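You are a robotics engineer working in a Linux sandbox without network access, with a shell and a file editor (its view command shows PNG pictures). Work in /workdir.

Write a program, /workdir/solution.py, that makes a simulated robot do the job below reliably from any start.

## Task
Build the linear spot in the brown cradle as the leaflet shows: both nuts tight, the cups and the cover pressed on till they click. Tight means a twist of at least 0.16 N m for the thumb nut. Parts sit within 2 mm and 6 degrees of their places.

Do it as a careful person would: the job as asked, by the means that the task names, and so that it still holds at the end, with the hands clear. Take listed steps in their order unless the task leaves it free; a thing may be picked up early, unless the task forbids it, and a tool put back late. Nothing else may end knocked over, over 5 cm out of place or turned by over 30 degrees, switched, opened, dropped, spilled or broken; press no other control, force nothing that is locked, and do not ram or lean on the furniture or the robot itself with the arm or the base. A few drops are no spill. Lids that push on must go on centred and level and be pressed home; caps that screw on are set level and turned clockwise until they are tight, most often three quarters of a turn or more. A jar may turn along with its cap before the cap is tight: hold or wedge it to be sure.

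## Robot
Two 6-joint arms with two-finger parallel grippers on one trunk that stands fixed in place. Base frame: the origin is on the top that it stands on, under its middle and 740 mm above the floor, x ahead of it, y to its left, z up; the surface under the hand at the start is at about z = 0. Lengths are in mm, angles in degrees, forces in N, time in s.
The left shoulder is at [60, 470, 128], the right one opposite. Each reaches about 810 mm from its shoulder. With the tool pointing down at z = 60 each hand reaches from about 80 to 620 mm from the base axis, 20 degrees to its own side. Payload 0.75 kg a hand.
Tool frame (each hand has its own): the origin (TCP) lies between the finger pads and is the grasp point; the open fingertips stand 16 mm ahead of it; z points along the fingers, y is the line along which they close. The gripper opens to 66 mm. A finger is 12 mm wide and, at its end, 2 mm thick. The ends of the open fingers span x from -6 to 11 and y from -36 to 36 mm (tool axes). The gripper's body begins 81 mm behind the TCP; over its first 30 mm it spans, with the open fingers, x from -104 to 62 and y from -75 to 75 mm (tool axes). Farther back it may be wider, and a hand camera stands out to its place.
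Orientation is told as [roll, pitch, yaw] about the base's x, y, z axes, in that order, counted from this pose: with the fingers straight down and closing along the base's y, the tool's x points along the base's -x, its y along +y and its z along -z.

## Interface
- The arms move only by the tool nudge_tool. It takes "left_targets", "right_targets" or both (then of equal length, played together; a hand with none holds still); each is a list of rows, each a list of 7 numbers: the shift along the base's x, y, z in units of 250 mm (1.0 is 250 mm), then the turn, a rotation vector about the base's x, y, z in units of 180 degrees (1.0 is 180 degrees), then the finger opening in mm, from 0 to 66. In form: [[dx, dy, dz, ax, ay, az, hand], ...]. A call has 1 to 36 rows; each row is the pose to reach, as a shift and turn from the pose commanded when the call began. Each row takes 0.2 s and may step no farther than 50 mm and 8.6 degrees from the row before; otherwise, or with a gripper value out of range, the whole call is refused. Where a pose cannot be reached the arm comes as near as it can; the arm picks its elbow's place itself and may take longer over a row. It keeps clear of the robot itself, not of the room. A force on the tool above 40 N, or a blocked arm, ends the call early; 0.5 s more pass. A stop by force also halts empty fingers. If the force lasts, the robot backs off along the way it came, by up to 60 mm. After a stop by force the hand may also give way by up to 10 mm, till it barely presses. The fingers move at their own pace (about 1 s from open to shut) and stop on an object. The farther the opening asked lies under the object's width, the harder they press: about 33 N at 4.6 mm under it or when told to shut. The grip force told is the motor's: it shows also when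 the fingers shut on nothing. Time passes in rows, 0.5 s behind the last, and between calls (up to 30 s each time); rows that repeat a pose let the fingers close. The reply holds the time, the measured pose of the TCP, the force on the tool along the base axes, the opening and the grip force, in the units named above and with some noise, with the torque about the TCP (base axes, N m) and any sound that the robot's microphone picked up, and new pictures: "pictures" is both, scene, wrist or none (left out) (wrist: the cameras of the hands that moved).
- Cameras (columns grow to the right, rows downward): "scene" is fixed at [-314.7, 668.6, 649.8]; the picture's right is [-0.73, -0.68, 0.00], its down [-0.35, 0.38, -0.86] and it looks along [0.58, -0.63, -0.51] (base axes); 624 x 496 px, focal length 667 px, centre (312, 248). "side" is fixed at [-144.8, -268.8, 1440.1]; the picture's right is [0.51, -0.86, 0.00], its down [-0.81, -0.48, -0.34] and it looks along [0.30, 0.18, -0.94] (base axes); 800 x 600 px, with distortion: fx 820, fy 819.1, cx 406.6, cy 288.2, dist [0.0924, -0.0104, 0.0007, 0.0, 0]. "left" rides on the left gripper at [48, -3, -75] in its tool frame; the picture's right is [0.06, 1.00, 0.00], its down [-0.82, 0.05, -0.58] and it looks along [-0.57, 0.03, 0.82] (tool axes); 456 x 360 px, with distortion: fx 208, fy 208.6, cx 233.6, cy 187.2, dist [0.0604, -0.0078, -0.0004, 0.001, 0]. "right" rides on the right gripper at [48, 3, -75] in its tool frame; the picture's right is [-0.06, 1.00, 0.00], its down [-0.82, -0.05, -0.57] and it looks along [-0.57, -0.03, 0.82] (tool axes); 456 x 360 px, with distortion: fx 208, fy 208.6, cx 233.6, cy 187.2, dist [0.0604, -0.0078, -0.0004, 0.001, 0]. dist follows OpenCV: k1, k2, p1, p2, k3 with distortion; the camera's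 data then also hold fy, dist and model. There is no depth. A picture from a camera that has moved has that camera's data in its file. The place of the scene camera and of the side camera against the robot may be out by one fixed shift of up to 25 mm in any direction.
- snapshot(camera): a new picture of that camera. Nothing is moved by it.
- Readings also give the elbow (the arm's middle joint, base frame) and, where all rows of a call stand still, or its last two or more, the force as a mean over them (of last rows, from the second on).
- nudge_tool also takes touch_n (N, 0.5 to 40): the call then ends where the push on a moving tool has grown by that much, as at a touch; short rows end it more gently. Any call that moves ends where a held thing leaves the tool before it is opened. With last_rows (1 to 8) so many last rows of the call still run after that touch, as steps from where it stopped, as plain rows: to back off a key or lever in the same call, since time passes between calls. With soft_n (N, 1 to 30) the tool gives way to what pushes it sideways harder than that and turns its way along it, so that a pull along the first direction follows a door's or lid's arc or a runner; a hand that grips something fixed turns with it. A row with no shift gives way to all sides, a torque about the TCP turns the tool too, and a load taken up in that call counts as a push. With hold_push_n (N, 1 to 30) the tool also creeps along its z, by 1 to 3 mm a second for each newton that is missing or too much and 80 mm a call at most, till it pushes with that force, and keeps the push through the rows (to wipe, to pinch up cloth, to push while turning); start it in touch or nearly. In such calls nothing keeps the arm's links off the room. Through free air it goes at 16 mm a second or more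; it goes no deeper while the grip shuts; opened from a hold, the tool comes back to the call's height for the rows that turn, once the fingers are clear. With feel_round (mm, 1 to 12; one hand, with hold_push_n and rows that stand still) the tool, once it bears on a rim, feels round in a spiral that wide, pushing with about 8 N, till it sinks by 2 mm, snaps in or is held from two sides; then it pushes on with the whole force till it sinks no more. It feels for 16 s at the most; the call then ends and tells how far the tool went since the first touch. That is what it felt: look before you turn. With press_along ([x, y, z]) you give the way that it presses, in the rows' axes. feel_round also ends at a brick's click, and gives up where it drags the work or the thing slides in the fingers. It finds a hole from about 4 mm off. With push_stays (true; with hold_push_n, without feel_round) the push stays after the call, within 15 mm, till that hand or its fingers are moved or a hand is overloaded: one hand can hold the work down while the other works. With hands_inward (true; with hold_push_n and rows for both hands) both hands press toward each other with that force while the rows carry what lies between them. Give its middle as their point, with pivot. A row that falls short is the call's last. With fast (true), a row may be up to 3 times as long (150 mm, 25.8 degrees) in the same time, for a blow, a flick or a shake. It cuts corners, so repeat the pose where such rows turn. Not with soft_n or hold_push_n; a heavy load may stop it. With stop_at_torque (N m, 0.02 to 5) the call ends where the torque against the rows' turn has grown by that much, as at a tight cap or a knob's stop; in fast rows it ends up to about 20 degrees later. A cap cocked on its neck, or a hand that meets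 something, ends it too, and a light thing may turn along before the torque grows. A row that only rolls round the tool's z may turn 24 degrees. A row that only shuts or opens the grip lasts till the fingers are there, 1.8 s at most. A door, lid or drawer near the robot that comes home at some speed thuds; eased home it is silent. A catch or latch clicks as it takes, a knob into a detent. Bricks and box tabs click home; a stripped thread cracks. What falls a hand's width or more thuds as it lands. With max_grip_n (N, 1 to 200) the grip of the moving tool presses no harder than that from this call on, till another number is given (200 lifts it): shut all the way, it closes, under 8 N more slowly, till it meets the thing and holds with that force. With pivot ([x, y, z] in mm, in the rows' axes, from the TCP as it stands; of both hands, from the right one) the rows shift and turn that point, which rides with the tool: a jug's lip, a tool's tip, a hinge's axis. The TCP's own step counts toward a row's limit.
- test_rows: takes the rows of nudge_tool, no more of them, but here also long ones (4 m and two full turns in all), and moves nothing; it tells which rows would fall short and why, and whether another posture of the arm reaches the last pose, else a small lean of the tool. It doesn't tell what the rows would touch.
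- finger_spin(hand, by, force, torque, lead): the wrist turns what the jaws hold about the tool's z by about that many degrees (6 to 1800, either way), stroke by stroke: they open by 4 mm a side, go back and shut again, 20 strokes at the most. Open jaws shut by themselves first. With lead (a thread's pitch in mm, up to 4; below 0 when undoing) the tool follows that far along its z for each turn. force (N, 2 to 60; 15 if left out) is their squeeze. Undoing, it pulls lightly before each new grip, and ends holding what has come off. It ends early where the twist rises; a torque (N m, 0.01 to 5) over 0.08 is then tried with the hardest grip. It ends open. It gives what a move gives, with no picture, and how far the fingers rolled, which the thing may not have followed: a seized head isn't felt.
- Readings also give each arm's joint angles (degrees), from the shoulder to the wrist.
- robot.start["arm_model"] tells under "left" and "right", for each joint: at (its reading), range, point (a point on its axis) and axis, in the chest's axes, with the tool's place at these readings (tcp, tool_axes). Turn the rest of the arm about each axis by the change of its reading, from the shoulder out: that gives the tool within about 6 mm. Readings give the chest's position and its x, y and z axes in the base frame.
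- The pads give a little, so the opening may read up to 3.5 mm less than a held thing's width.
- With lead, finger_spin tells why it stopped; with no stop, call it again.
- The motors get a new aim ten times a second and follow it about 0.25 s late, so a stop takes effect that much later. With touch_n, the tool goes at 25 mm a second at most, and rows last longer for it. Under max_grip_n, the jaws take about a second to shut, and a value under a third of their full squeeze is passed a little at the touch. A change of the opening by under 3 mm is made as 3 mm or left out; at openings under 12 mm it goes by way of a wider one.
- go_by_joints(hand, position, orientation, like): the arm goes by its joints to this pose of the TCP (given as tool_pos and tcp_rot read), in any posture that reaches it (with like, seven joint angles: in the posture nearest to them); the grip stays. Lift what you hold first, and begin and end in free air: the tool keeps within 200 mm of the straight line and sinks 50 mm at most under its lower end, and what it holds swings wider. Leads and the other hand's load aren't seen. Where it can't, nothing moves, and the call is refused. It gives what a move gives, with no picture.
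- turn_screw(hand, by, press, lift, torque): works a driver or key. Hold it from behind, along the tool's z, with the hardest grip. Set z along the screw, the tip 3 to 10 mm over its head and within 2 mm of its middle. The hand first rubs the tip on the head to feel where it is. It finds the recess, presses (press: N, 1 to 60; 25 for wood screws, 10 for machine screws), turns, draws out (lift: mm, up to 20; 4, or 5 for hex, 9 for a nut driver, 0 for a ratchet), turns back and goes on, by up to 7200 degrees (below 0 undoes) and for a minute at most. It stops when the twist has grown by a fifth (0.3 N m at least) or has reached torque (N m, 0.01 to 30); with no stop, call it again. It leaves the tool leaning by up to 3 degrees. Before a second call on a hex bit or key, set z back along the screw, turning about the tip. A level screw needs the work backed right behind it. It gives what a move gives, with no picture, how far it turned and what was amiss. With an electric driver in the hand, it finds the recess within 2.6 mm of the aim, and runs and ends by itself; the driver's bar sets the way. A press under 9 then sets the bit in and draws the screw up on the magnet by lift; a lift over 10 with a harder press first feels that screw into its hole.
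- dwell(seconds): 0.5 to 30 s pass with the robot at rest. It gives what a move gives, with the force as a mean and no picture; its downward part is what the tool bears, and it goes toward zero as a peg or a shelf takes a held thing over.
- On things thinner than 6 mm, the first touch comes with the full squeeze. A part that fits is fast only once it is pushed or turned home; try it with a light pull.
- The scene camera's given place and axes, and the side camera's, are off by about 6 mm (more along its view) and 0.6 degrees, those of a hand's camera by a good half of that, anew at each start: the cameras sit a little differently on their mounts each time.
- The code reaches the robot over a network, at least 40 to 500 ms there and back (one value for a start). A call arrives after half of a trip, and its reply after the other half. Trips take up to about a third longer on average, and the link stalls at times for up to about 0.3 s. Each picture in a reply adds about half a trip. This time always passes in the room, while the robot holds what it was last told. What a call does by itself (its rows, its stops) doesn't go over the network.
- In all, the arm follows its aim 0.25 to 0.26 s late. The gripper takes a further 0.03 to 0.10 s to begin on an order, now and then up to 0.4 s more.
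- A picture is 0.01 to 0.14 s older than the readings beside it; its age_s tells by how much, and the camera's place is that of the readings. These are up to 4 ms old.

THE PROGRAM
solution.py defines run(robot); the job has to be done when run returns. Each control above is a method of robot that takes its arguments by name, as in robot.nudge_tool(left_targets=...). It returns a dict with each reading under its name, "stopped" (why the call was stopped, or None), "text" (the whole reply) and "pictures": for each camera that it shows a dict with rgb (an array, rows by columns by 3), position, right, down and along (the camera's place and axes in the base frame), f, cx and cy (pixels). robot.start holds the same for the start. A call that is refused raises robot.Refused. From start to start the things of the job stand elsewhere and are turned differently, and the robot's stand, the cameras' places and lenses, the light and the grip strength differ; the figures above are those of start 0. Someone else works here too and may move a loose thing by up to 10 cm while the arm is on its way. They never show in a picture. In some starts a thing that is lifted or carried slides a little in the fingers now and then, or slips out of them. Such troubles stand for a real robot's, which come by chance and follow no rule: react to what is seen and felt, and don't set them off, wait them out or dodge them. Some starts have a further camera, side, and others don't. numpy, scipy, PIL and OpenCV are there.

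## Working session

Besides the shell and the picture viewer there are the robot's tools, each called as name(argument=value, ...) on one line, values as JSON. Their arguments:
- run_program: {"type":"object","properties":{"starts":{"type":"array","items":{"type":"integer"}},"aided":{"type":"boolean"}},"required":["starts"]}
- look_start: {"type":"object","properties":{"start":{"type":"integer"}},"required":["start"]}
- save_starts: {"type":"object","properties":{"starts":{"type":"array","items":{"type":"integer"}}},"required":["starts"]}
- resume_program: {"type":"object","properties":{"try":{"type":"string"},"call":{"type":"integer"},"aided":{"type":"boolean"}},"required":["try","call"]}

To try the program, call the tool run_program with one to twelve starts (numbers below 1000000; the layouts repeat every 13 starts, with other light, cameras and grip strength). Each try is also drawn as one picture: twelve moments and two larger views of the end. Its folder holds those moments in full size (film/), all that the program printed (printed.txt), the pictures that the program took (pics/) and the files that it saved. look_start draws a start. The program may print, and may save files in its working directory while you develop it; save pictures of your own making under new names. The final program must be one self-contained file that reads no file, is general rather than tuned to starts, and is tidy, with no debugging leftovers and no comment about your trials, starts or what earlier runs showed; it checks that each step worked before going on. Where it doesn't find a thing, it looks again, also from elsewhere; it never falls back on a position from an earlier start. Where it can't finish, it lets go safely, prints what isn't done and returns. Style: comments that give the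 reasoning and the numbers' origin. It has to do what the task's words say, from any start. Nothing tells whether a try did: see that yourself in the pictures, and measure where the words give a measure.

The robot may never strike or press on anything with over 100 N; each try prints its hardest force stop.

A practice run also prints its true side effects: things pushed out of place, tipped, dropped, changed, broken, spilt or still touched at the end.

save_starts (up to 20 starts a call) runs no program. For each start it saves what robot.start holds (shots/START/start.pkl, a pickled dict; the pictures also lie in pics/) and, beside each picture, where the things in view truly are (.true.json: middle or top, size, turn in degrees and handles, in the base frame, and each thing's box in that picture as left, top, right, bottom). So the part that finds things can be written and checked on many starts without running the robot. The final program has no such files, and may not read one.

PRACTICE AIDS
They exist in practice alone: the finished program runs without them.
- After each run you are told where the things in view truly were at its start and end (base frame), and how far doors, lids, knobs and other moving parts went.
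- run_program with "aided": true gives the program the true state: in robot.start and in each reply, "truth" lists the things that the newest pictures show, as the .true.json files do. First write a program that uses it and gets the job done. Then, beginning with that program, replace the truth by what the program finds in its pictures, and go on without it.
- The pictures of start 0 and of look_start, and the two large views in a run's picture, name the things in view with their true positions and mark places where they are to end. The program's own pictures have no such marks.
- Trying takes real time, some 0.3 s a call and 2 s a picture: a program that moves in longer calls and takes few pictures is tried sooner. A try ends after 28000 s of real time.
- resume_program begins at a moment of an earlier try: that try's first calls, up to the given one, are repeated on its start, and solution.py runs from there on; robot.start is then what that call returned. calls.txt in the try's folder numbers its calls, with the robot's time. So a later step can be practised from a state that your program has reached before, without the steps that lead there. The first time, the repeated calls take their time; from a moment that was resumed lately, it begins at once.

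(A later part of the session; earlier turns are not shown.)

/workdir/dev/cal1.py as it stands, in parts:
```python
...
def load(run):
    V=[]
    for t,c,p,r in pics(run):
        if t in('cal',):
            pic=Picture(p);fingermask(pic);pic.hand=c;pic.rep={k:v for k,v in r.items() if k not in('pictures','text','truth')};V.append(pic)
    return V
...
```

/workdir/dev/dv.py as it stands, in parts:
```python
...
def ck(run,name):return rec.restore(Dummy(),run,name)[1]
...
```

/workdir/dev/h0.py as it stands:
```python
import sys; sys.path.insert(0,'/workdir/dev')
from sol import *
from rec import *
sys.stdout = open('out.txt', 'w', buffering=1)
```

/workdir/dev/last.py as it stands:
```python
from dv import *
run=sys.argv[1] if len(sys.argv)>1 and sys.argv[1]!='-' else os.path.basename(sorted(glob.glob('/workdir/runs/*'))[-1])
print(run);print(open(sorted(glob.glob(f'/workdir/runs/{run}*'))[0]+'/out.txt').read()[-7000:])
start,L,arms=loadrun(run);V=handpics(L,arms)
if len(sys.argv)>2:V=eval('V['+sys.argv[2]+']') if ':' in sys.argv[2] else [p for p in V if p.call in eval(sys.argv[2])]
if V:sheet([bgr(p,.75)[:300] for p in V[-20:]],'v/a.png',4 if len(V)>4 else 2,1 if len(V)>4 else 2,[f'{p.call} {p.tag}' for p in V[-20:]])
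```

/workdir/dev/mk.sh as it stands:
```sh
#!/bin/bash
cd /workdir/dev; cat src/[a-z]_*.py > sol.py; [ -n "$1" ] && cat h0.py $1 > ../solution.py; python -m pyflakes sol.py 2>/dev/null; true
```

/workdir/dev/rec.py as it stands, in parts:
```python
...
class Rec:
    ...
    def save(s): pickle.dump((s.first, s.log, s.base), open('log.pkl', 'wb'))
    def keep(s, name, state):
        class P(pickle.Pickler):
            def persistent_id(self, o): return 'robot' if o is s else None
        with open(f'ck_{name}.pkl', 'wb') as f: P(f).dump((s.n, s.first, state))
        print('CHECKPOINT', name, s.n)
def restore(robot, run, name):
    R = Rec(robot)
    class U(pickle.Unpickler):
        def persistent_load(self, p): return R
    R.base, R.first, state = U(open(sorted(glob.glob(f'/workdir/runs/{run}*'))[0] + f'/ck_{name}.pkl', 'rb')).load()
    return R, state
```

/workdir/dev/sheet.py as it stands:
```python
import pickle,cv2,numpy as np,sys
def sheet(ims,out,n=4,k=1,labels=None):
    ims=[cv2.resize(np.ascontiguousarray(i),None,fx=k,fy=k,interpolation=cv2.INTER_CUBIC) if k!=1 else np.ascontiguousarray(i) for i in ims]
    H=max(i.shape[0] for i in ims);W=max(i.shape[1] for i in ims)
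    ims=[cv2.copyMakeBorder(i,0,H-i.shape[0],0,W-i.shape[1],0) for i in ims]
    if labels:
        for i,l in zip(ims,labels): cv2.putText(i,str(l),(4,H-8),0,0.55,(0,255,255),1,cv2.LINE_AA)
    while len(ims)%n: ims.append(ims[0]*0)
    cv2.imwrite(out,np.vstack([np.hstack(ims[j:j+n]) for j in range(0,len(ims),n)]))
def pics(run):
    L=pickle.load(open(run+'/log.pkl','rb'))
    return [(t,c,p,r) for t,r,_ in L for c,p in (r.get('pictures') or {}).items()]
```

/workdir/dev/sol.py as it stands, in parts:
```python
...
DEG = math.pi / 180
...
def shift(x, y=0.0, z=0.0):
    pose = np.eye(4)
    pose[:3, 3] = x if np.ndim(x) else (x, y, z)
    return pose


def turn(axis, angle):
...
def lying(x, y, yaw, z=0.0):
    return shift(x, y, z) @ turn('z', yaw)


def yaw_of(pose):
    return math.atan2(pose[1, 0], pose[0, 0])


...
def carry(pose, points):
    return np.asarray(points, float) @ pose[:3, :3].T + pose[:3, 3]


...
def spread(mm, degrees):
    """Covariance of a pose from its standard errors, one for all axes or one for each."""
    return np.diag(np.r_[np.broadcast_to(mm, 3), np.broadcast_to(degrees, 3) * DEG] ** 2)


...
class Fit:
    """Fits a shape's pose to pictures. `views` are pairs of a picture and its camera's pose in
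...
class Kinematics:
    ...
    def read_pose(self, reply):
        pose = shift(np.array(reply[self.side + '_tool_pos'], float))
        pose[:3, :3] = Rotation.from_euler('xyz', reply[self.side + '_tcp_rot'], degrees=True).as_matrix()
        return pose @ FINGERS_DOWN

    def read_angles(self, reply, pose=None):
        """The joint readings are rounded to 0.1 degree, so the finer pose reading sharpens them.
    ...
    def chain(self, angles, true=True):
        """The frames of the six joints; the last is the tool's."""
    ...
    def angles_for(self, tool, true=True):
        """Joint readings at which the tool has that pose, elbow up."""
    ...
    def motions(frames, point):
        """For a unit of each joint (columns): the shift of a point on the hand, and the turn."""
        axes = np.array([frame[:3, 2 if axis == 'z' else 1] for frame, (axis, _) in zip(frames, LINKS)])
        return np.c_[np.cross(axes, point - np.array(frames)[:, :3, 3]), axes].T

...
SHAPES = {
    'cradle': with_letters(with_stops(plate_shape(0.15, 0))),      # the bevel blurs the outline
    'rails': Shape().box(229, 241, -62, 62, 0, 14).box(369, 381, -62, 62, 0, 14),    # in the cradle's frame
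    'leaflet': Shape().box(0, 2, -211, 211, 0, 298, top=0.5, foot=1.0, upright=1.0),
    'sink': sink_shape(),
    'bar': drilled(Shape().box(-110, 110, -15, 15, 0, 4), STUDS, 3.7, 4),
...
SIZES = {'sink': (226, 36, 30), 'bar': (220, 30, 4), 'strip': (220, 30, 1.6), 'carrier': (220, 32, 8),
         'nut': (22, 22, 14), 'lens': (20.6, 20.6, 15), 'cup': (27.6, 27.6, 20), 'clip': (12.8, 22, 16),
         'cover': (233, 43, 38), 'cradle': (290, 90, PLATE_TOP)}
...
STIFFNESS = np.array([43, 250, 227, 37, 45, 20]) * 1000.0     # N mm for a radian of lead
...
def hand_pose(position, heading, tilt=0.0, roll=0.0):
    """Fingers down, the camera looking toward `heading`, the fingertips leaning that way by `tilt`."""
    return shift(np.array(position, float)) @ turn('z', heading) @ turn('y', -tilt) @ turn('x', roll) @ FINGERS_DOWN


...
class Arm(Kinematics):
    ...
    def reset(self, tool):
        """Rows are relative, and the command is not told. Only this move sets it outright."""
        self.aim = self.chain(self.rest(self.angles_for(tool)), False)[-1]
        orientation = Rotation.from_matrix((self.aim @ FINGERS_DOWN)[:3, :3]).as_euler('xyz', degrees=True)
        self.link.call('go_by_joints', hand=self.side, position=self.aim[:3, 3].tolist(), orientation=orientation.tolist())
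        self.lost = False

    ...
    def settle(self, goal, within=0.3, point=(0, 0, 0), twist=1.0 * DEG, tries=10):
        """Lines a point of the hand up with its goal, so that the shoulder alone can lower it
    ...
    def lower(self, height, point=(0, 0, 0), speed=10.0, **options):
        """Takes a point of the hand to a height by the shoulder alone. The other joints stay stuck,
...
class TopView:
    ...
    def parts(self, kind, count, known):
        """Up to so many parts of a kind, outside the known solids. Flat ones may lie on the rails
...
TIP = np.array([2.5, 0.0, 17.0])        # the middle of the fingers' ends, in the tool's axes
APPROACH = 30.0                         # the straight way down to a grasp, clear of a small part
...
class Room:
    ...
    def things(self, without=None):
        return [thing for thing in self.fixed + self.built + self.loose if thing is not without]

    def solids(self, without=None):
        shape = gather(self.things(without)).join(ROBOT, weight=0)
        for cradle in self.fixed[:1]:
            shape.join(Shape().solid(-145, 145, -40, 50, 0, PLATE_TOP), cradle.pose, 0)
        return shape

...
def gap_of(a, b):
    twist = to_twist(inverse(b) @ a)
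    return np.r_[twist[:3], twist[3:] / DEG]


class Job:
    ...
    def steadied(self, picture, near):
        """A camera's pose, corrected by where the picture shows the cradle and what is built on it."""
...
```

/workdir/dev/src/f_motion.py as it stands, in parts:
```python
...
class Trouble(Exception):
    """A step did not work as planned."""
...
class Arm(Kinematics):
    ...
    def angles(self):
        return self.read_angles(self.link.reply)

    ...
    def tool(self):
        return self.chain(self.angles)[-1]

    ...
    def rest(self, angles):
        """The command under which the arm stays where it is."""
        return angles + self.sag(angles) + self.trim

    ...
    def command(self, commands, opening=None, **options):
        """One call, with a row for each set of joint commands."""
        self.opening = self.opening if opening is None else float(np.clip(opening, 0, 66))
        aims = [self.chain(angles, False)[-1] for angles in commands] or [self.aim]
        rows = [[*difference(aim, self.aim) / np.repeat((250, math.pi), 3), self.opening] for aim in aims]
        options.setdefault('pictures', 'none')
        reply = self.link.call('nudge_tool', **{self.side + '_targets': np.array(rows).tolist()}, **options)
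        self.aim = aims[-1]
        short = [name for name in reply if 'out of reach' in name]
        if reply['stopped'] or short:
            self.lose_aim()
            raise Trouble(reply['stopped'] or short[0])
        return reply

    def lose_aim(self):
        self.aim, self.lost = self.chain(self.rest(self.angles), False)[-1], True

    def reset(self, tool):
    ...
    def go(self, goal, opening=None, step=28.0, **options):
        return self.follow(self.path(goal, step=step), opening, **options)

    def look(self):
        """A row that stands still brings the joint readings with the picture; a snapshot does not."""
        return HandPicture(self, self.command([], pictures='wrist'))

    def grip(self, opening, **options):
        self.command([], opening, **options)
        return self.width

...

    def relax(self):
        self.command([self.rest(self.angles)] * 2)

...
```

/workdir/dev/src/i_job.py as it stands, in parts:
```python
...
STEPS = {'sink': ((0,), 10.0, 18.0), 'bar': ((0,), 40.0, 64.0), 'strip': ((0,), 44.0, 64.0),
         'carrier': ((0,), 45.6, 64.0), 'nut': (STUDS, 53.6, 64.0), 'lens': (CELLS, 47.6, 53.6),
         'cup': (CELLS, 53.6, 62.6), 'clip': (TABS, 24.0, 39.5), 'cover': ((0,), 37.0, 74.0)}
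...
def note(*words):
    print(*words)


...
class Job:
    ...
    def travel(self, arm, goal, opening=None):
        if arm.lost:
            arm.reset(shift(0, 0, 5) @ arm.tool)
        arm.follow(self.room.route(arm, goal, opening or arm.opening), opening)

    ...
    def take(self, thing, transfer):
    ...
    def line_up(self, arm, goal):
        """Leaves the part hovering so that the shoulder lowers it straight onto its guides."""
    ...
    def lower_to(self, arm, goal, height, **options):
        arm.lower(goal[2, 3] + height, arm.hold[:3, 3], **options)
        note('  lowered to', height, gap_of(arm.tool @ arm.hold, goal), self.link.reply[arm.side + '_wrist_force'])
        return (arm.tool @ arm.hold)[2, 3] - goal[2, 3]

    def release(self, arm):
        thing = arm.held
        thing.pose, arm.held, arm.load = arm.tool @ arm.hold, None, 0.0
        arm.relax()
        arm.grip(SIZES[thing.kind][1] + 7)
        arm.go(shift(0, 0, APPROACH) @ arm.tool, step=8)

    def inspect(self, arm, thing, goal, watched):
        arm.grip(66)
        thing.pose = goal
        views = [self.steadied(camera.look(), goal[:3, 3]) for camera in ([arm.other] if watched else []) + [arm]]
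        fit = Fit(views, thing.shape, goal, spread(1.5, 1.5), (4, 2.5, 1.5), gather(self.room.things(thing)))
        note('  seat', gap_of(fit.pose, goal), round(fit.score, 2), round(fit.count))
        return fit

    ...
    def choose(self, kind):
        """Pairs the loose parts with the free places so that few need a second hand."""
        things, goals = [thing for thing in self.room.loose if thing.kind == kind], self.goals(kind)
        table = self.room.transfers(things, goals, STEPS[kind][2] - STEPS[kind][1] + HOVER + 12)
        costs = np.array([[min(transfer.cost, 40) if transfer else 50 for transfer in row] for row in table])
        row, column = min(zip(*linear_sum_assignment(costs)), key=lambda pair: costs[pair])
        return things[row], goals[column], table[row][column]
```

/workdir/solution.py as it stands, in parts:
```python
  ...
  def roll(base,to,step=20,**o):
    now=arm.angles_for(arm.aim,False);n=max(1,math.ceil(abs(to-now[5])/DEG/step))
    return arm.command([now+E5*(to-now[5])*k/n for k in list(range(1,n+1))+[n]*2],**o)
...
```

```bash
cd /workdir/dev; cat src/c_arm.py src/g_find.py; grep -n "^def " dv.py
```

```text
# --------------------------------------------------------------------------------------
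# The arm's geometry. Link lengths are those that reproduce the pose readings from the joint
# readings. The true arm differs from the read one by 18 constant errors, fitted anew in each run.
# --------------------------------------------------------------------------------------
UPPER_ARM, FOREARM, HAND = np.array([59.55, 0.0, 300.0]), 300.0, 199.75
LINKS = (('z', shift(0)), ('y', shift(0)), ('y', shift(UPPER_ARM)),
         ('z', shift(0)), ('y', shift(0, 0, FOREARM)), ('z', shift(0, 0, HAND)))
FINGERS_DOWN = np.diag([-1.0, 1.0, -1.0, 1.0])
# Standard errors before any picture: shoulder pose, joint zeros, camera mount (task's figures).
ARM_DOUBT = np.r_[2, 2, 3, np.array([0.4, 0.4, 0.2, 1, 1, 1, 3, 3, 3]) * DEG, 4, 4, 4, [0.3 * DEG] * 3]

# A finger's outline, triangulated from the hand's camera (tool axes; y from the pad outward).
BLADE = np.array([(7.3, 2.2, 17.3), (7.3, 0.2, 17.3), (-2.3, 0.2, 16.5), (-20, 4.7, -40),
                  (-26, 6.3, -60), (25, 8, -50), (21, 21, -40)])
KNUCKLE = np.array([(20.5, 12, -36), (20.5, 45, -36), (25, 8, -50), (-26, 6.3, -60), (-26, 90, -60)])
# Balls (x, y, z, radius) that fill the gripper's body as the task gives it: rail, camera, housing, wrist.
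BODY = np.array([(0, -52, -98, 27), (0, 0, -100, 36), (0, 52, -98, 27), (44, 0, -92, 20), (-45, 0, -108, 30),
                 (-78, 0, -108, 31), (-70, 0, -138, 33), (0, 0, -145, 45), (0, 0, -190, 45)], float)
GLOBE = unit([(x, y, z) for x in range(-2, 3) for y in range(-2, 3) for z in range(-2, 3) if x or y or z])


def moved(pose, balls):
    return np.c_[carry(pose, balls[:, :3]), balls[:, 3]]


def finger_hulls(opening):
    """Blade and knuckle of each finger, with points along the edges since the lens bends them."""
    part = np.linspace(0, 1, 8)[:, None, None, None]
    hulls = [(corners + (0, opening / 2, 0)) * (1, sign, 1) for sign in (1, -1) for corners in (BLADE, KNUCKLE)]
    return [(hull[:, None] * part + hull[None] * (1 - part)).reshape(-1, 3) for hull in hulls]


def hand_balls(opening):
    """The blades' three long edges as points, the knuckles and the body as balls."""
    part = np.array([0, 0.1, 0.2, 0.35, 0.5, 0.7, 1])[:, None]
    finger = np.vstack([BLADE[a] + part * (BLADE[b] - BLADE[a]) for a, b in ((0, 6), (1, 5), (2, 3))])
    finger = np.vstack([np.c_[finger, np.zeros(len(finger))], (0, 22, -58, 24)]) + (0, opening / 2, 0, 0)
    return np.vstack([finger, finger * (1, -1, 1, 1), BODY])


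def arm_balls(frames):
    """Base column, upper arm and forearm."""
    shoulder, elbow, wrist = (frames[joint][:3, 3] for joint in (1, 2, 4))
    links = ((shoulder * (1, 1, 0), shoulder, 80, 3), (shoulder, elbow, 62, 6), (elbow, wrist, 45, 7))
    return np.vstack([np.c_[np.linspace(a, b, count), np.full(count, radius)] for a, b, radius, count in links])


class Kinematics:
    def __init__(self, side, start):
        self.side = side
        self.sign = 1 if side == 'left' else -1
        self.shoulder = np.array([60.0, 470.0 * self.sign, 128.0])
        self.errors = np.zeros(18)
        self.other = self.table_colour = None
        self.mount = inverse(self.read_pose(start)) @ Picture(start['pictures'][side]).told

    def read_pose(self, reply):
        pose = shift(np.array(reply[self.side + '_tool_pos'], float))
        pose[:3, :3] = Rotation.from_euler('xyz', reply[self.side + '_tcp_rot'], degrees=True).as_matrix()
        return pose @ FINGERS_DOWN

    def read_angles(self, reply, pose=None):
        """The joint readings are rounded to 0.1 degree, so the finer pose reading sharpens them.
        The third reading is a dummy joint; the left arm counts its upright axes backward."""
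        angles = np.array(reply[self.side + '_joint angles'], float)[[0, 1, 3, 4, 5, 6]] * DEG
        angles = angles * [-self.sign, 1, 1, -self.sign, 1, -self.sign]
        frames = self.chain(angles, False)
        gap = difference(self.read_pose(reply) if pose is None else pose, frames[-1])
        slopes = self.motions(frames, frames[-1][:3, 3])
        weighted = slopes.T @ np.linalg.inv(spread(0.1, 0.05))
        return angles + np.linalg.solve(weighted @ slopes + np.eye(6) / (0.05 * DEG) ** 2, weighted @ gap)

    def chain(self, angles, true=True):
        """The frames of the six joints; the last is the tool's."""
        pose, frames = shift(self.shoulder), []
        if true:
            pose, angles = pose @ from_twist(self.errors[:6]), angles + self.errors[6:12]
        for (axis, link), angle in zip(LINKS, angles):
            pose = pose @ link @ turn(axis, angle)
            frames.append(pose)
        return frames

    def angles_for(self, tool, true=True):
        """Joint readings at which the tool has that pose, elbow up."""
        base = shift(self.shoulder) @ from_twist(self.errors[:6] * true)
        tool = inverse(base) @ tool
        wrist = carry(tool, (0, 0, -HAND))
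        upper, crook = np.linalg.norm(UPPER_ARM), math.atan2(UPPER_ARM[0], UPPER_ARM[2])
        bend = math.acos(np.clip((wrist @ wrist - upper ** 2 - FOREARM ** 2) / (2 * upper * FOREARM), -1, 1))
        waist = math.atan2(wrist[1], wrist[0])
        lean = (math.atan2(math.hypot(*wrist[:2]), wrist[2]) - crook
                - math.atan2(FOREARM * math.sin(bend), upper + FOREARM * math.cos(bend)))
        rest = inverse(turn('z', waist) @ turn('y', lean + bend + crook)) @ tool
        angles = np.array([waist, lean, bend + crook, math.atan2(rest[1, 2], rest[0, 2]),
                           math.acos(np.clip(rest[2, 2], -1, 1)), math.atan2(rest[2, 1], -rest[2, 0])])
        return wrap(angles - self.errors[6:12] * true)

    @staticmethod
    def motions(frames, point):
        """For a unit of each joint (columns): the shift of a point on the hand, and the turn."""
        axes = np.array([frame[:3, 2 if axis == 'z' else 1] for frame, (axis, _) in zip(frames, LINKS)])
        return np.c_[np.cross(axes, point - np.array(frames)[:, :3, 3]), axes].T

    def camera_on_tool(self):
        return self.mount @ from_twist(self.errors[12:])

    def camera_motions(self, angles):
        """The twist of the hand's camera (base axes) for a unit of each of the 18 errors."""
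        frames = self.chain(angles)
        return np.c_[adjoint(shift(self.shoulder)), self.motions(frames, np.zeros(3)),
                     adjoint(frames[-1] @ self.camera_on_tool())]


class HandPicture(Picture):
    """A picture by a hand's camera. It keeps the readings, so that its pose follows the calibration."""

    def __init__(self, arm, reply):
        super().__init__(reply['pictures'][arm.side])
        read = arm.read_pose(reply)
        read[:3, :3] = (self.told @ inverse(arm.mount))[:3, :3]             # told with more digits
        self.arm, self.angles = arm, arm.read_angles(reply, read)
        self.readings = {name: value for name, value in reply.items() if name != 'pictures'}
        self.place()
        self.mask_robot()

    def place(self):
        self.tool = self.arm.chain(self.angles)[-1]
        self.pose = self.tool @ self.arm.camera_on_tool()

    def mask_robot(self):
        """Hides the own fingers and the other arm. An uncalibrated mount is up to 14 pixels off."""
        margin = 2 if self.arm.errors.any() else 14
        self.clear[:] = True
        for hull in finger_hulls(self.readings[self.arm.side + '_grip_width']):
            self.mask(carry(inverse(self.arm.camera_on_tool()), hull), margin)
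        other = self.arm.other
        frames = other.chain(other.read_angles(self.readings))
        for hull in finger_hulls(self.readings[other.side + '_grip_width'])[::2]:
            self.mask(carry(inverse(self.pose) @ frames[-1], hull), margin)
        for *centre, radius in np.vstack([arm_balls(frames), moved(frames[-1], BODY)]):
            self.mask(carry(inverse(self.pose), centre) + radius * GLOBE, 0)

    def likeness(self, kind):
        """0 to 1 for each pixel: how much its colour, set against the table's, is that of a kind."""
        smooth = cv2.GaussianBlur(self.rgb, (0, 0), 0.7)
        red, green, blue = cv2.split(np.log((smooth + 5) / (self.arm.table_colour + 5)).astype(np.float32))
        mean, width = TINTS[kind]
        square = sum(((value - m) / w) ** 2 for value, m, w in zip((green, red - green, green - blue), mean, width))
        return 1 / (1 + square ** 2)


# --------------------------------------------------------------------------------------
# Finding things: colour proposes places in a view from above, the fit of the edges decides.
# --------------------------------------------------------------------------------------
class TopView:
    CELL = 2.0

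    def __init__(self, pictures, low=(-80, -660), high=(760, 660)):
        self.pictures = pictures
        self.grid = np.dstack(np.meshgrid(*map(np.arange, low, high, [self.CELL] * 2), indexing='ij'))

    def likeness(self, kind, height):
        """The pictures' mean on a level plane, with near and steep views counting most."""
        points = np.dstack([self.grid, np.full(self.grid.shape[:2], height)])
        total, weights = np.zeros(points.shape[:2]), np.full(points.shape[:2], 1e-4)
        for picture in self.pictures:
            near = np.linalg.norm(self.grid - picture.pose[:2, 3], axis=2) < 450
            if near.any():
                rows, columns = np.nonzero(near)
                window = np.s_[rows.min():rows.max() + 1, columns.min():columns.max() + 1]
                local = carry(inverse(picture.pose), points[window])
                pixels = picture.project(local)
                weight = picture.shows(pixels) * ((picture.pose[2, 3] - height) * 200 / (local ** 2).sum(2)) ** 2
                total[window] += weight * picture.sample(pixels, picture.likeness(kind))
                weights[window] += weight
        return (total / weights).astype(np.float32)

    def peaks(self, image, length, width, count, is_round=False, allowed=True):
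        """The best places for a patch that is filled, and empty for 8 mm around it."""
        half = int((math.hypot(length, width) / 2 + 12) / self.CELL)
        offsets = np.dstack(np.mgrid[-half:half + 1, -half:half + 1]) * self.CELL
        yaws = [0.0] if is_round else np.arange(0, 180, 3 if length > 100 else 15) * DEG
        best, best_yaw = np.full(image.shape, -1.0), np.zeros(image.shape)
        for yaw in yaws:
            local = np.abs(offsets @ turn('z', yaw)[:2, :2])
            out = np.linalg.norm(local, axis=2) - width / 2 if is_round else (local - (length / 2, width / 2)).max(2)
            inside, around = out < 0, (out > 2) & (out < 10)
            response = cv2.filter2D(image, -1, inside / inside.sum() - 0.8 * around / around.sum())
            best_yaw[response > best] = yaw
            best = np.maximum(best, response)
        best *= allowed
        found = []
        for _ in range(count):
            at = np.unravel_index(best.argmax(), best.shape)
            if best[at] > 0.08:
                found.append((float(best[at]), lying(*self.grid[at], best_yaw[at])))
            best[np.linalg.norm(self.grid - self.grid[at], axis=2) < max(18, 0.6 * width)] = 0
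        return found

    def cradle(self):
        """The plate's middle is 5 mm off the cradle's origin; its lettered side faces the robot."""
        for _, pose in self.peaks(self.likeness('cradle', PLATE_TOP), *SIZES['cradle'][:2], 1):
            return pose @ turn('z', math.pi * (pose[0, 1] > 0)) @ shift(0, -5)

    def leaflet(self):
        """Its lower edge is the only straight one of 420 mm with white behind and table before it."""
        white = cv2.morphologyEx(self.likeness('cover', LEAFLET_FOOT), cv2.MORPH_CLOSE, disc(4))
        offsets = np.dstack(np.mgrid[-50:51, -115:116]) * self.CELL
        found = []
        for yaw in np.arange(-20, 21, 2) * DEG:
            x, y = np.moveaxis(offsets @ turn('z', yaw)[:2, :2], 2, 0)
            inside = (np.abs(y) < 211) & (x > 0) & (x < 20)
            around = (np.abs(y) < 228) & (x > -16) & (x < 20) & ~inside
            response = cv2.filter2D(white, -1, inside / inside.sum() - around / around.sum())
            at = np.unravel_index(response.argmax(), response.shape)
            found.append((response[at], *self.grid[at], yaw))
        return lying(*max(found)[1:], LEAFLET_FOOT) @ turn('y', LEAFLET_LEAN)

    def parts(self, kind, count, known):
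        """Up to so many parts of a kind, outside the known solids. Flat ones may lie on the rails
        or, tilted, half on them."""
        length, width, height = SIZES[kind]
        found = []
        for level in (0.0, 14.0) if kind in FLAT else (0.0,):
            image = self.likeness(kind, level + height * (0.6 if kind == 'cup' else 1))
            for colour, pose in self.peaks(image, length, width, count + 8, kind in ROUND):
                if known.distance(carry(pose, (0, 0, level + height * 0.6))) > min(width, height) * 0.3:
                    thing = self.fitted(kind, shift(0, 0, level) @ pose, known)
                    found.append((thing.score * min(1.0, colour / 0.4) ** 0.5, thing))
        things = []
        for merit, thing in sorted(found, key=lambda entry: -entry[0]):
            if length > 100 and merit > 0.3 and not things:
                # Colour says little about the place along a long part.
                thing = max((self.fitted(kind, thing.pose @ shift(x), known) for x in range(-24, 25, 8)),
                            key=lambda other: other.score)
            apart = all(np.linalg.norm(thing.pose[:2, 3] - other.pose[:2, 3]) > 0.8 * width for other in things)
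            if apart and len(things) < count and merit > 0.3 and thing.score > 0.62:
                things.append(thing)
        return things

    def fitted(self, kind, guess, known):
        views = views_of(self.pictures, guess)
        doubt = spread((4, 4, 5), (2, 4, 2)) if SIZES[kind][0] > 100 else spread((4, 4, 2), (1, 1, 10))
        fit = Fit(views, SHAPES[kind], guess, doubt, (7, 4, 2.5, 1.5), known)
        pose = loop_outward(views, fit.pose) if kind == 'clip' else fit.pose
        return Thing(kind, pose, fit.score * min(1.0, fit.count / 30))


def views_of(pictures, pose, count=7):
    """The nearest pictures that show a place, each with its camera's pose."""
    shown = [picture for picture in pictures
             if picture.shows(picture.project(carry(inverse(picture.pose) @ pose, [(-10, 0, 5), (10, 0, 5)]))).any()]
    shown.sort(key=lambda picture: np.linalg.norm(picture.pose[:3, 3] - pose[:3, 3]))
    return [(picture, picture.pose) for picture in shown[:count]]


def loop_outward(views, pose):
    """A clip's body is the same both ways round. The wire shows as a line, dark or bright,
    against the table 2 mm to either side of it."""
    wires = np.array([[[(x, side * y, 2.0) for x in range(14, 31, 2)] for y in np.arange(3.5, 10.6, 0.5)] for side in (1, -1)])

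    def contrast(guess):
        lines = [0.0]
        for picture, camera in views:
            for wire in wires:
                pixels = picture.project(carry(inverse(camera) @ guess, wire))
                seen = picture.shows(pixels).all(0) & ~SHAPES['clip'].hides(wire[7] + UP * 2, (inverse(guess) @ camera)[:3, 3])
                if seen.sum() > 3:
                    across = picture.sample(pixels).mean(2)[:, seen].mean(1)
                    one, middle, two = across[:-8], across[4:-4], across[8:]
                    lines.append(np.maximum(np.minimum(one, two) - middle, middle - np.maximum(one, two)).max())
        return np.mean(lines)

    return max(pose, pose @ turn('z', math.pi), key=contrast)
9:def draw(pic,seen,shape,k=3,crop=None,cover=None,gamma=1,im=None):
20:def shapefit(make,par,free,obs,its=4,reach=(4,2.5,1.5,1.5),doubt=spread(30,10),tie=None,verbose=True):
45:def ortho(pic,seen,x0,x1,y0,y1,z,k):
49:def grid(im,x0,y1,k,step=10):
59:def loadrun(run):
64:def handpics(L,arms,tags=None):
71:def bgr(p,g=1):return (255*(p.rgb[...,::-1]/255)**g).astype(np.uint8)
74:def ck(run,name):return rec.restore(Dummy(),run,name)[1]
77:def topose(t):
79:def truth(s):
84:def survey(s,cals=None):
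90:def runpics(run,name):
92:def zoom(p,P,shape,r=70,k=5,at=(0,0,0),cover=None,g=.7,marks=True):
```

```bash
cd /workdir/dev; python - <<'EOF'
import re
p='src/f_motion.py';s=open(p).read()
s=s.replace('''        if reply['stopped'] or short:
            self.lose_aim()
            raise Trouble(reply['stopped'] or short[0])
        return reply

    def lose_aim(self):
        self.aim, self.lost = self.chain(self.rest(self.angles), False)[-1], True
''','''        if reply['stopped'] or short:
            # A stop makes the measured pose the commanded one, under which the arm would sink.
            self.lost = True
            if reply['stopped']:
                self.aim = self.read_pose(reply)
            raise Trouble(reply['stopped'] or short[0])
        return reply
''')
s=s.replace('''    def relax(self):''','''    def roll(self, angle, step, **options):
        """Turns the last joint alone to an angle, by so much a row. Gives the torque against it."""
        start = self.angles_for(self.aim, False)
        count = max(1, math.ceil(abs(angle - start[5]) / step))
        rows = [start + np.eye(6)[5] * (angle - start[5]) * k / count for k in range(1, count + 1)]
        return self.command(rows + rows[-1:] * 2, **options)[self.side + '_wrist_torque'][2]

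    def relax(self):''')
open(p,'w').write(s)
EOF
cat > x4.py <<'EOF'
def run(robot):
  R,(job,arm,goal,w)=restore(robot,'017_start0','near');R.tag='spin'
  thing=arm.held
  def st(*a):
    r=job.link.reply;print(*a,'j5 %.1f'%(arm.angles[5]/DEG),r['left_wrist_torque'][2],r['left_wrist_force'],gap_of(arm.tool@arm.hold,goal)[:3],arm.width,r['t'])
  def nutz():
    p=arm.look();G=goal@shift(0,0,2);f=Fit([job.steadied(p,goal[:3,3])],thing.shape,G,spread((.3,.3,3),.3),(5,3,1.5));print('   nut',gap_of(f.pose,goal),round(f.score,2))
  try:
    for stroke in range(6):
      try: arm.roll(120*DEG,7.5*DEG,stop_at_torque=.15);st('stroke')
      except Trouble as e:
        st('stop');print(job.link.reply['text']);arm.relax();st('relaxed');break
      arm.relax();arm.grip(30);arm.roll(-120*DEG,22*DEG);arm.grip(0)
    for k in range(3):
      arm.grip(30);arm.roll(-60*DEG,22*DEG);st('back');arm.grip(0);st('grip')
      for j in range(1,7):
        arm.roll((-60+3*j)*DEG,1*DEG);st(k,j)
      arm.relax()
    arm.grip(30);nutz();arm.held=None;arm.load=0;arm.go(shift(0,0,30)@arm.tool,step=8)
    thing.pose=goal;job.room.loose.remove(thing);job.room.built.append(thing);R.keep('nut1',job)
  except Exception: print(traceback.format_exc())
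  finally:R.save()
EOF
./mk.sh x4.py
```

```text
(no output)
```

resume_program(try="017_start0", call=311)

```text
start 0: the program ran to its end; ended at 777 s after 45 calls; force stops 0; side effects: none; picture: runs/018_start0/film.png
truly, at the start (base frame, mm): heat sink middle [77.0, 219.0, 27.0], turned 77.0 degrees; copper bar middle [220.0, 327.0, 2.0], turned -98.0 degrees; led strip middle [362.0, 295.0, 15.0], turned -90.0 degrees; lens carrier middle [450.0, 237.0, 4.0], turned 155.0 degrees; spring clip middle [563.0, -363.0, 8.0], turned 99.0 degrees; spring clip middle [292.0, -386.0, 8.0], turned -79.0 degrees; cell lens middle [113.0, -3.0, 8.0], turned -161.0 degrees; cell lens middle [256.0, -12.0, 8.0], turned -151.0 degrees; cell lens middle [467.0, -465.0, 8.0], turned 14.0 degrees; cell lens middle [462.0, 24.0, 8.0], turned -163.0 degrees; thumb nut middle [268.0, 160.0, 7.0], turned 98.0 degrees; thumb nut middle [434.0, 72.0, 7.0], turned 114.0 degrees; glare cup middle [491.0, -43.0, 10.0], turned -69.0 degrees; glare cup middle [385.0, -164.0, 10.0], turned -94.0 degrees; glare cup middle [219.0, -342.0, 10.0], turned 174.0 degrees; glare cup middle [325.0, -279.0, 10.0], turned 169.0 degrees
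truly, at the end (base frame, mm): heat sink middle [330.0, -10.0, 37.0], turned 90.0 degrees; copper bar middle [330.0, -11.0, 42.0], turned -90.0 degrees; led strip middle [330.0, -11.0, 45.0], turned -90.0 degrees; lens carrier middle [330.0, -11.0, 50.0], turned 90.0 degrees; spring clip middle [563.0, -363.0, 8.0], turned 99.0 degrees; spring clip middle [292.0, -386.0, 8.0], turned -79.0 degrees; cell lens middle [113.0, -3.0, 8.0], turned -161.0 degrees; cell lens middle [256.0, -12.0, 8.0], turned -151.0 degrees; cell lens middle [467.0, -465.0, 8.0], turned 14.0 degrees; cell lens middle [462.0, 24.0, 8.0], turned -163.0 degrees; thumb nut middle [331.0, 88.0, 61.0], turned 133.0 degrees; thumb nut middle [434.0, 72.0, 7.0], turned 114.0 degrees; glare cup middle [491.0, -43.0, 10.0], turned -69.0 degrees; glare cup middle [385.0, -164.0, 10.0], turned -94.0 degrees; glare cup middle [219.0, -342.0, 10.0], turned 174.0 degrees; glare cup middle [325.0, -279.0, 10.0], turned 169.0 degrees
```

```bash
cd /workdir/dev; python last.py
```

```text
018_start0
stroke j5 119.6 0.08 [-1.6, 2.0, 0.3] [0.36 0.89 0.98] 21.1 704.0
stroke j5 119.8 0.05 [0.2, 0.5, 1.1] [0.4  0.82 0.33] 21.1 717.6
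STOP 322 spin stopped in row 17 (left hand): the torque grew by the amount asked; the commanded pose is now the measured one
  # 322 {'stopped in row 17 (left hand)': 'the torque grew by the amount asked; the commanded pose is now the measured one'}
stop j5 -1.8 -0.17 [-1.0, 1.7, 1.3] [-0.57  0.79  0.2 ] 21.1 730.0
t: 730.0
left_tool_pos: [333.4, 87.6, 72.8]
left_tcp_rot: [3.7, 0.9, -55.4]
left_wrist_force: [-1.0, 1.7, 1.3]
left_wrist_torque: [-0.09, -0.03, -0.17]
left_grip_width: 21.1
left_gripper_force: 33.0
left_joint angles: [56.0, 27.0, 0.0, 81.8, -3.9, 72.3, 1.8]
left_elbow: [166.1, 313.2, 368.1]
right_tool_pos: [313.9, -465.7, 189.8]
right_tcp_rot: [1.0, -1.3, 1.5]
right_wrist_force: [-0.3, 0.7, -0.4]
right_wrist_torque: [-0.01, 0.0, -0.02]
right_grip_width: 66.0
right_gripper_force: 0.0
right_joint angles: [0.1, -20.2, 0.0, 118.0, 1.1, 81.0, -1.6]
right_elbow: [12.0, -469.9, 429.8]
left joints allow a turn about the tool's z of: [170.0, -170.0]
chest position: [-0.0, -0.2, 127.9]
chest axes: [[1.0, 0.0, 0.0], [0.0, 1.0, 0.0], [0.0, 0.0, 1.0]]
stopped in row 17 (left hand): the torque grew by the amount asked; the commanded pose is now the measured one
relaxed j5 -2.3 -0.16 [0.8, -0.7, -4.9] [-0.64  0.64  0.35] 21.1 731.0
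back j5 -61.2 -0.05 [0.0, 1.0, -1.8] [-0.08  2.4   4.48] 30.4 733.5
grip j5 -61.2 0.0 [-0.5, 3.0, 0.5] [-0.27  2.01  4.83] 21.4 734.5
0 1 j5 -59.1 0.2 [0.1, 0.9, 0.3] [0.11 2.32 4.9 ] 21.4 736.1
0 2 j5 -56.3 0.27 [-2.4, 1.2, -0.3] [0.14 2.3  5.02] 21.4 737.7
0 3 j5 -53.4 0.34 [-0.3, 0.7, 0.2] [0.26 2.24 5.01] 21.4 739.3
0 4 j5 -50.3 0.31 [-1.0, -0.9, -0.1] [0.47 2.25 5.03] 21.4 740.9
0 5 j5 -47.4 0.3 [1.8, -2.2, 0.1] [0.69 2.2  5.02] 21.4 742.4
0 6 j5 -44.2 0.33 [-0.2, -1.5, 0.3] [0.8  2.1  5.07] 21.4 744.0
back j5 -61.1 -0.03 [-0.1, -0.4, -0.8] [1.32 3.56 8.29] 29.7 747.2
grip j5 -61.2 -0.08 [1.0, 0.1, 0.0] [1.17 3.76 8.49] 21.4 748.1
1 1 j5 -58.8 0.09 [-0.3, -1.4, 0.1] [1.36 3.55 8.53] 21.4 749.7
1 2 j5 -55.8 0.11 [-1.4, 0.8, 0.7] [1.63 3.41 8.63] 21.4 751.5
1 3 j5 -52.8 0.17 [0.2, -0.6, 0.2] [1.88 3.57 8.63] 21.4 753.1
1 4 j5 -50.0 0.26 [-0.1, -0.2, -0.3] [1.91 3.94 8.83] 21.4 754.9
1 5 j5 -46.9 0.27 [-0.8, 0.5, 0.6] [2.33 3.94 9.14] 21.4 756.5
1 6 j5 -43.9 0.21 [1.3, -3.5, 0.4] [2.89 4.62 9.19] 21.4 758.1
back j5 -61.1 -0.07 [0.1, 0.7, -1.9] [ 3.47  6.34 13.03] 30.4 761.2
grip j5 -61.1 0.0 [0.7, -0.4, -0.2] [ 4.01  6.34 13.34] 0.0 762.4
2 1 j5 -58.9 0.04 [-1.2, 2.1, -1.9] [ 3.97  6.77 13.93] 0.0 764.0
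2 2 j5 -55.4 0.02 [-1.2, 1.7, -1.4] [ 4.26  5.59 14.38] 0.0 765.6
2 3 j5 -52.8 0.06 [0.4, -0.5, -0.4] [ 5.35  5.68 14.77] 0.0 767.1
2 4 j5 -49.6 0.07 [1.7, -2.8, -0.7] [ 6.6   5.89 14.98] 0.0 768.7
2 5 j5 -46.5 0.07 [0.9, -1.2, -1.8] [ 5.82  5.69 15.19] 0.0 770.3
2 6 j5 -43.5 0.02 [2.0, -3.2, 0.7] [ 7.34  5.71 15.22] 0.0 771.9
   steadied left [ 0.18 -0.02 -0.4  -0.08 -0.09 -0.1 ] 0.95 338
   nut [-0.17  0.44  0.14 -0.14 -0.04 -0.  ] 0.79
CHECKPOINT nut1 356
```

```bash
cd /workdir/dev; sed -n 55,110p dv.py; cat > t3.py <<'EOF'
from dv import *
import pickle
job=ck('012_start0','survey');aims={a.side:a.aim.copy() for a in job.arms}
first,L,base=pickle.load(open('/workdir/runs/013_start0/log.pkl','rb'))
X=[];Y=[]
for tag,name,kw,rep,dt in L:
  for a in job.arms:
    k=a.side+'_targets'
    if k in kw:
      row=np.array(kw[k][-1]);A=aims[a.side];B=np.eye(4);B[:3,:3]=cv2.Rodrigues(row[3:6]*math.pi)[0]@A[:3,:3];B[:3,3]=A[:3,3]+250*row[:3];aims[a.side]=B
      q=a.read_angles(rep);fr=a.chain(q,False);w=np.r_[rep[a.side+'_wrist_force'],np.array(rep[a.side+'_wrist_torque'])*1000]
      a.load=0
      X.append((a.angles_for(B,False)-a.rest(q))/DEG);Y.append(-(w@a.motions(fr,fr[-1][:3,3]))/STIFFNESS/DEG)
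X=np.array(X);Y=np.array(Y)
for j in range(6):
  c=np.polyfit(Y[:,j],X[:,j],1);print(j,c,'sd x %.2f'%X[:,j].std(),'res %.2f'%(X[:,j]-np.polyval(c,Y[:,j])).std(),'raw %.2f'%(X[:,j]-Y[:,j]).std())
EOF
python t3.py
```

```text
    return im
np.set_printoptions(suppress=True,linewidth=170,precision=2)
class Fake:
    def __init__(s,start):s.start=start
def loadrun(run):
    start,L,*base=pickle.load(open(sorted(glob.glob(f'/workdir/runs/{run}*'))[0]+'/log.pkl','rb'))
    L=[('','',{},{},0)]*(base[0] if base else 0)+L
    A=[Arm(Link(Fake(start)),h) for h in('left','right')];A[0].other,A[1].other=A[::-1]
    return start,L,A
def handpics(L,arms,tags=None):
    V=[]
    for i,(t,n,kw,r,dt) in enumerate(L):
        if tags is None or t in tags or t.split(' ')[0] in tags:
            for a in arms:
                if a.side in (r.get('pictures') or {}) and a.side+'_joint angles' in r:p=HandPicture(a,r);p.tag=t;p.call=i+1;V.append(p)
    return V
def bgr(p,g=1):return (255*(p.rgb[...,::-1]/255)**g).astype(np.uint8)
class Dummy:
    start={};Refused=Exception
def ck(run,name):return rec.restore(Dummy(),run,name)[1]
import json
NAMES={'heat sink':'sink','copper bar':'bar','led strip':'strip','lens carrier':'carrier','spring clip':'clip','cell lens':'lens','thumb nut':'nut','glare cup':'cup'}
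def topose(t):
    k=NAMES.get(t['name'],'cover');P=lying(*t['centre'][:2],t['yaw']*DEG,t['foot_top_z'][0]);return k,P
def truth(s):
    T={}
    for f in glob.glob(f'/workdir/shots/{s%13}/pics/*.true.json'):
        for t in json.load(open(f))['things']:T[(t['name'],*t['centre'])]=t
    return list(T.values())
def survey(s,cals=None):
    start,L,arms=loadrun(f'010_start{s}');E,C=(cals or pickle.load(open(HERE+'/cal12.pkl','rb')))[s]
    for a,e in zip(arms,E):a.errors=e.copy()
    V=handpics(L,arms)
    for a in arms:a.table_colour=np.median([np.median(p.rgb[p.clear],0) for p in V if p.arm is a and p.tag=='survey'],0)
    return arms,C,V
def runpics(run,name):
    st=ck(run,name);job=st[0] if isinstance(st,tuple) else st;start,L,_=loadrun(run);return job,handpics(L,job.arms),L
def zoom(p,P,shape,r=70,k=5,at=(0,0,0),cover=None,g=.7,marks=True):
    seen=inverse(p.pose)@P;c=p.project(carry(seen,at));im=draw(p,seen,shape,k,cover=cover,gamma=g) if marks else cv2.resize(bgr(p,g),None,fx=k,fy=k,interpolation=cv2.INTER_CUBIC)
    return cv2.getRectSubPix(im,(2*r*k,int(1.5*r*k)),tuple(map(float,(c+.5)*k)))
0 [0.12 0.01] sd x 0.09 res 0.08 raw 0.32
1 [0.77 0.07] sd x 0.29 res 0.24 raw 0.24
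2 [0.64 0.07] sd x 0.23 res 0.19 raw 0.20
3 [ 0.14 -0.03] sd x 0.11 res 0.11 raw 0.18
4 [0.22 0.01] sd x 0.21 res 0.18 raw 0.43
5 [0.32 0.01] sd x 0.16 res 0.16 raw 0.17
```

```bash
cd /workdir/dev; python - <<'EOF'
p='src/i_job.py';s=open(p).read()
s=s.replace('''    def inspect(self''','''    def regrip(self, arm, seat, roll):
        """Takes a nut anew, with the wrist rolled back and the fingertips 6 mm over the nut's seat."""
        arm.grip(SIZES['nut'][1] + 9)
        if arm.lost:
            arm.go(shift(0, 0, APPROACH) @ arm.tool, step=8)
            arm.reset(arm.tool)
        tool = hand_pose(carry(seat, (0, 0, 6 + TIP[2])), 0.0)
        tool = tool @ turn('z', roll - arm.angles_for(tool)[5])
        arm.roll(roll, 22 * DEG)
        if np.linalg.norm(arm.tool[:3, 3] - tool[:3, 3]) > 2.0:
            arm.go(shift(0, 0, max(0.0, arm.tool[2, 3] - tool[2, 3] - 15)) @ tool, step=8)
            arm.settle(tool, 1.0, twist=5 * DEG, tries=4)
            arm.lower(tool[2, 3])
            arm.relax()
        note('   regrip', arm.tool[:3, 3] - tool[:3, 3])
        if abs(arm.grip(0) - SIZES['nut'][1]) > 3:
            raise Trouble('the nut is not between the fingers')

    def screw_down(self, arm, seat):
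        """About six turns of 1 mm. Free, the wrist reads up to 0.13 N m, all of it its own friction.
        The pads slip at 0.3 N m, and would walk off the nut if they went on slipping."""
        arm.held, arm.load = None, 0.0
        for _ in range(18):
            try:
                arm.roll(120 * DEG, 7.5 * DEG, stop_at_torque=0.1)
            except Trouble:
                self.regrip(arm, seat, 0.0)
                torques = [arm.roll(angle * DEG, 1.5 * DEG) for angle in (3, 6, 9, 12)]
                note('   torques', torques)
                if max(torques) > 0.24:
                    return
            else:
                arm.relax()
                self.regrip(arm, seat, -120 * DEG)
        raise Trouble('the nut does not get tight')

    def inspect(self''')
s=s.replace('''    def release(self, arm):
        thing = arm.held
        thing.pose, arm.held, arm.load = arm.tool @ arm.hold, None, 0.0
''','''    def release(self, arm, thing):
        thing.pose, arm.held, arm.load = arm.tool @ arm.hold, None, 0.0
''')
open(p,'w').write(s)
EOF
cat > x5.py <<'EOF'
def one(R,job,kind,name):
      R.tag=name
      for attempt in range(2):
        thing,goal,tr=job.choose(kind)
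        if tr is None: print('NO TRANSFER',kind,thing.pose[:3,3]);return
        arm=tr.arm;print(kind,R.n,round(job.link.reply['t']),arm.side,tr.cost,thing.pose[:3,3],tr.goal[:3,3],'tilt',math.degrees(math.acos(-tr.grasp[2,2])),tr.gap)
        try: job.take(thing,tr);break
        except Trouble as e:
          print(e);job.travel(arm,shift(0,0,120)@arm.tool,66);job.room.loose.remove(thing);job.room.loose+=TopView([arm.look()]).parts(kind,1,job.room.solids())
      goal=tr.goal;w=job.line_up(arm,goal);d=STEPS[kind][2]-STEPS[kind][1]
      R.keep(name+'_hover',(job,arm,goal,w))
      h=job.lower_to(arm,goal,d);h=job.lower_to(arm,goal,d-5)
      if h>d-2: print('BLOCKED');arm.look();arm.other.look();raise Trouble('blocked')
      h=job.lower_to(arm,goal,-1.5 if kind!='nut' else 3)
      if kind=='nut': job.screw_down(arm,goal)
      job.release(arm,thing);f=job.inspect(arm,thing,goal,w);thing.pose=lying(*f.pose[:2,3],yaw_of(f.pose),goal[2,3]);job.room.loose.remove(thing);job.room.built.append(thing)
      R.keep(name,job)
def run(robot):
  R,job=restore(robot,'018_start0','nut1')
  for t in job.room.things():t.shape=SHAPES[t.kind]
  try:
    one(R,job,'nut','nut2')
    for k in range(5): one(R,job,'lens',f'lens{k}')
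  except Exception: print(traceback.format_exc())
  finally:R.save()
EOF
./mk.sh x5.py
```

```text
(no output)
```

resume_program(try="018_start0", call=356)

```text
start 0: the program ran to its end; ended at 1242 s after 191 calls; force stops 0; side effects: none; picture: runs/019_start0/film.png
truly, at the start (base frame, mm): heat sink middle [77.0, 219.0, 27.0], turned 77.0 degrees; copper bar middle [220.0, 327.0, 2.0], turned -98.0 degrees; led strip middle [362.0, 295.0, 15.0], turned -90.0 degrees; lens carrier middle [450.0, 237.0, 4.0], turned 155.0 degrees; spring clip middle [563.0, -363.0, 8.0], turned 99.0 degrees; spring clip middle [292.0, -386.0, 8.0], turned -79.0 degrees; cell lens middle [113.0, -3.0, 8.0], turned -161.0 degrees; cell lens middle [256.0, -12.0, 8.0], turned -151.0 degrees; cell lens middle [467.0, -465.0, 8.0], turned 14.0 degrees; cell lens middle [462.0, 24.0, 8.0], turned -163.0 degrees; thumb nut middle [268.0, 160.0, 7.0], turned 98.0 degrees; thumb nut middle [434.0, 72.0, 7.0], turned 114.0 degrees; glare cup middle [491.0, -43.0, 10.0], turned -69.0 degrees; glare cup middle [385.0, -164.0, 10.0], turned -94.0 degrees; glare cup middle [219.0, -342.0, 10.0], turned 174.0 degrees; glare cup middle [325.0, -279.0, 10.0], turned 169.0 degrees
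truly, at the end (base frame, mm): heat sink middle [330.0, -10.0, 37.0], turned 90.0 degrees; copper bar middle [331.0, -11.0, 42.0], turned -90.0 degrees; led strip middle [331.0, -11.0, 45.0], turned -90.0 degrees; lens carrier middle [331.0, -11.0, 50.0], turned 90.0 degrees; spring clip middle [563.0, -363.0, 8.0], turned 99.0 degrees; spring clip middle [292.0, -386.0, 8.0], turned -79.0 degrees; cell lens middle [331.0, -11.0, 55.0], turned 118.0 degrees; cell lens middle [331.0, -75.0, 55.0], turned 165.0 degrees; cell lens middle [332.0, 53.0, 55.0], turned 60.0 degrees; cell lens middle [331.0, -43.0, 55.0], turned -68.0 degrees; cell lens middle [332.0, 21.0, 55.0], turned 149.0 degrees; thumb nut middle [331.0, 88.0, 61.0], turned 134.0 degrees; thumb nut middle [434.0, 72.0, 7.0], turned 114.0 degrees; glare cup middle [491.0, -43.0, 10.0], turned -69.0 degrees; glare cup middle [385.0, -164.0, 10.0], turned -94.0 degrees; glare cup middle [219.0, -342.0, 10.0], turned 174.0 degrees
```

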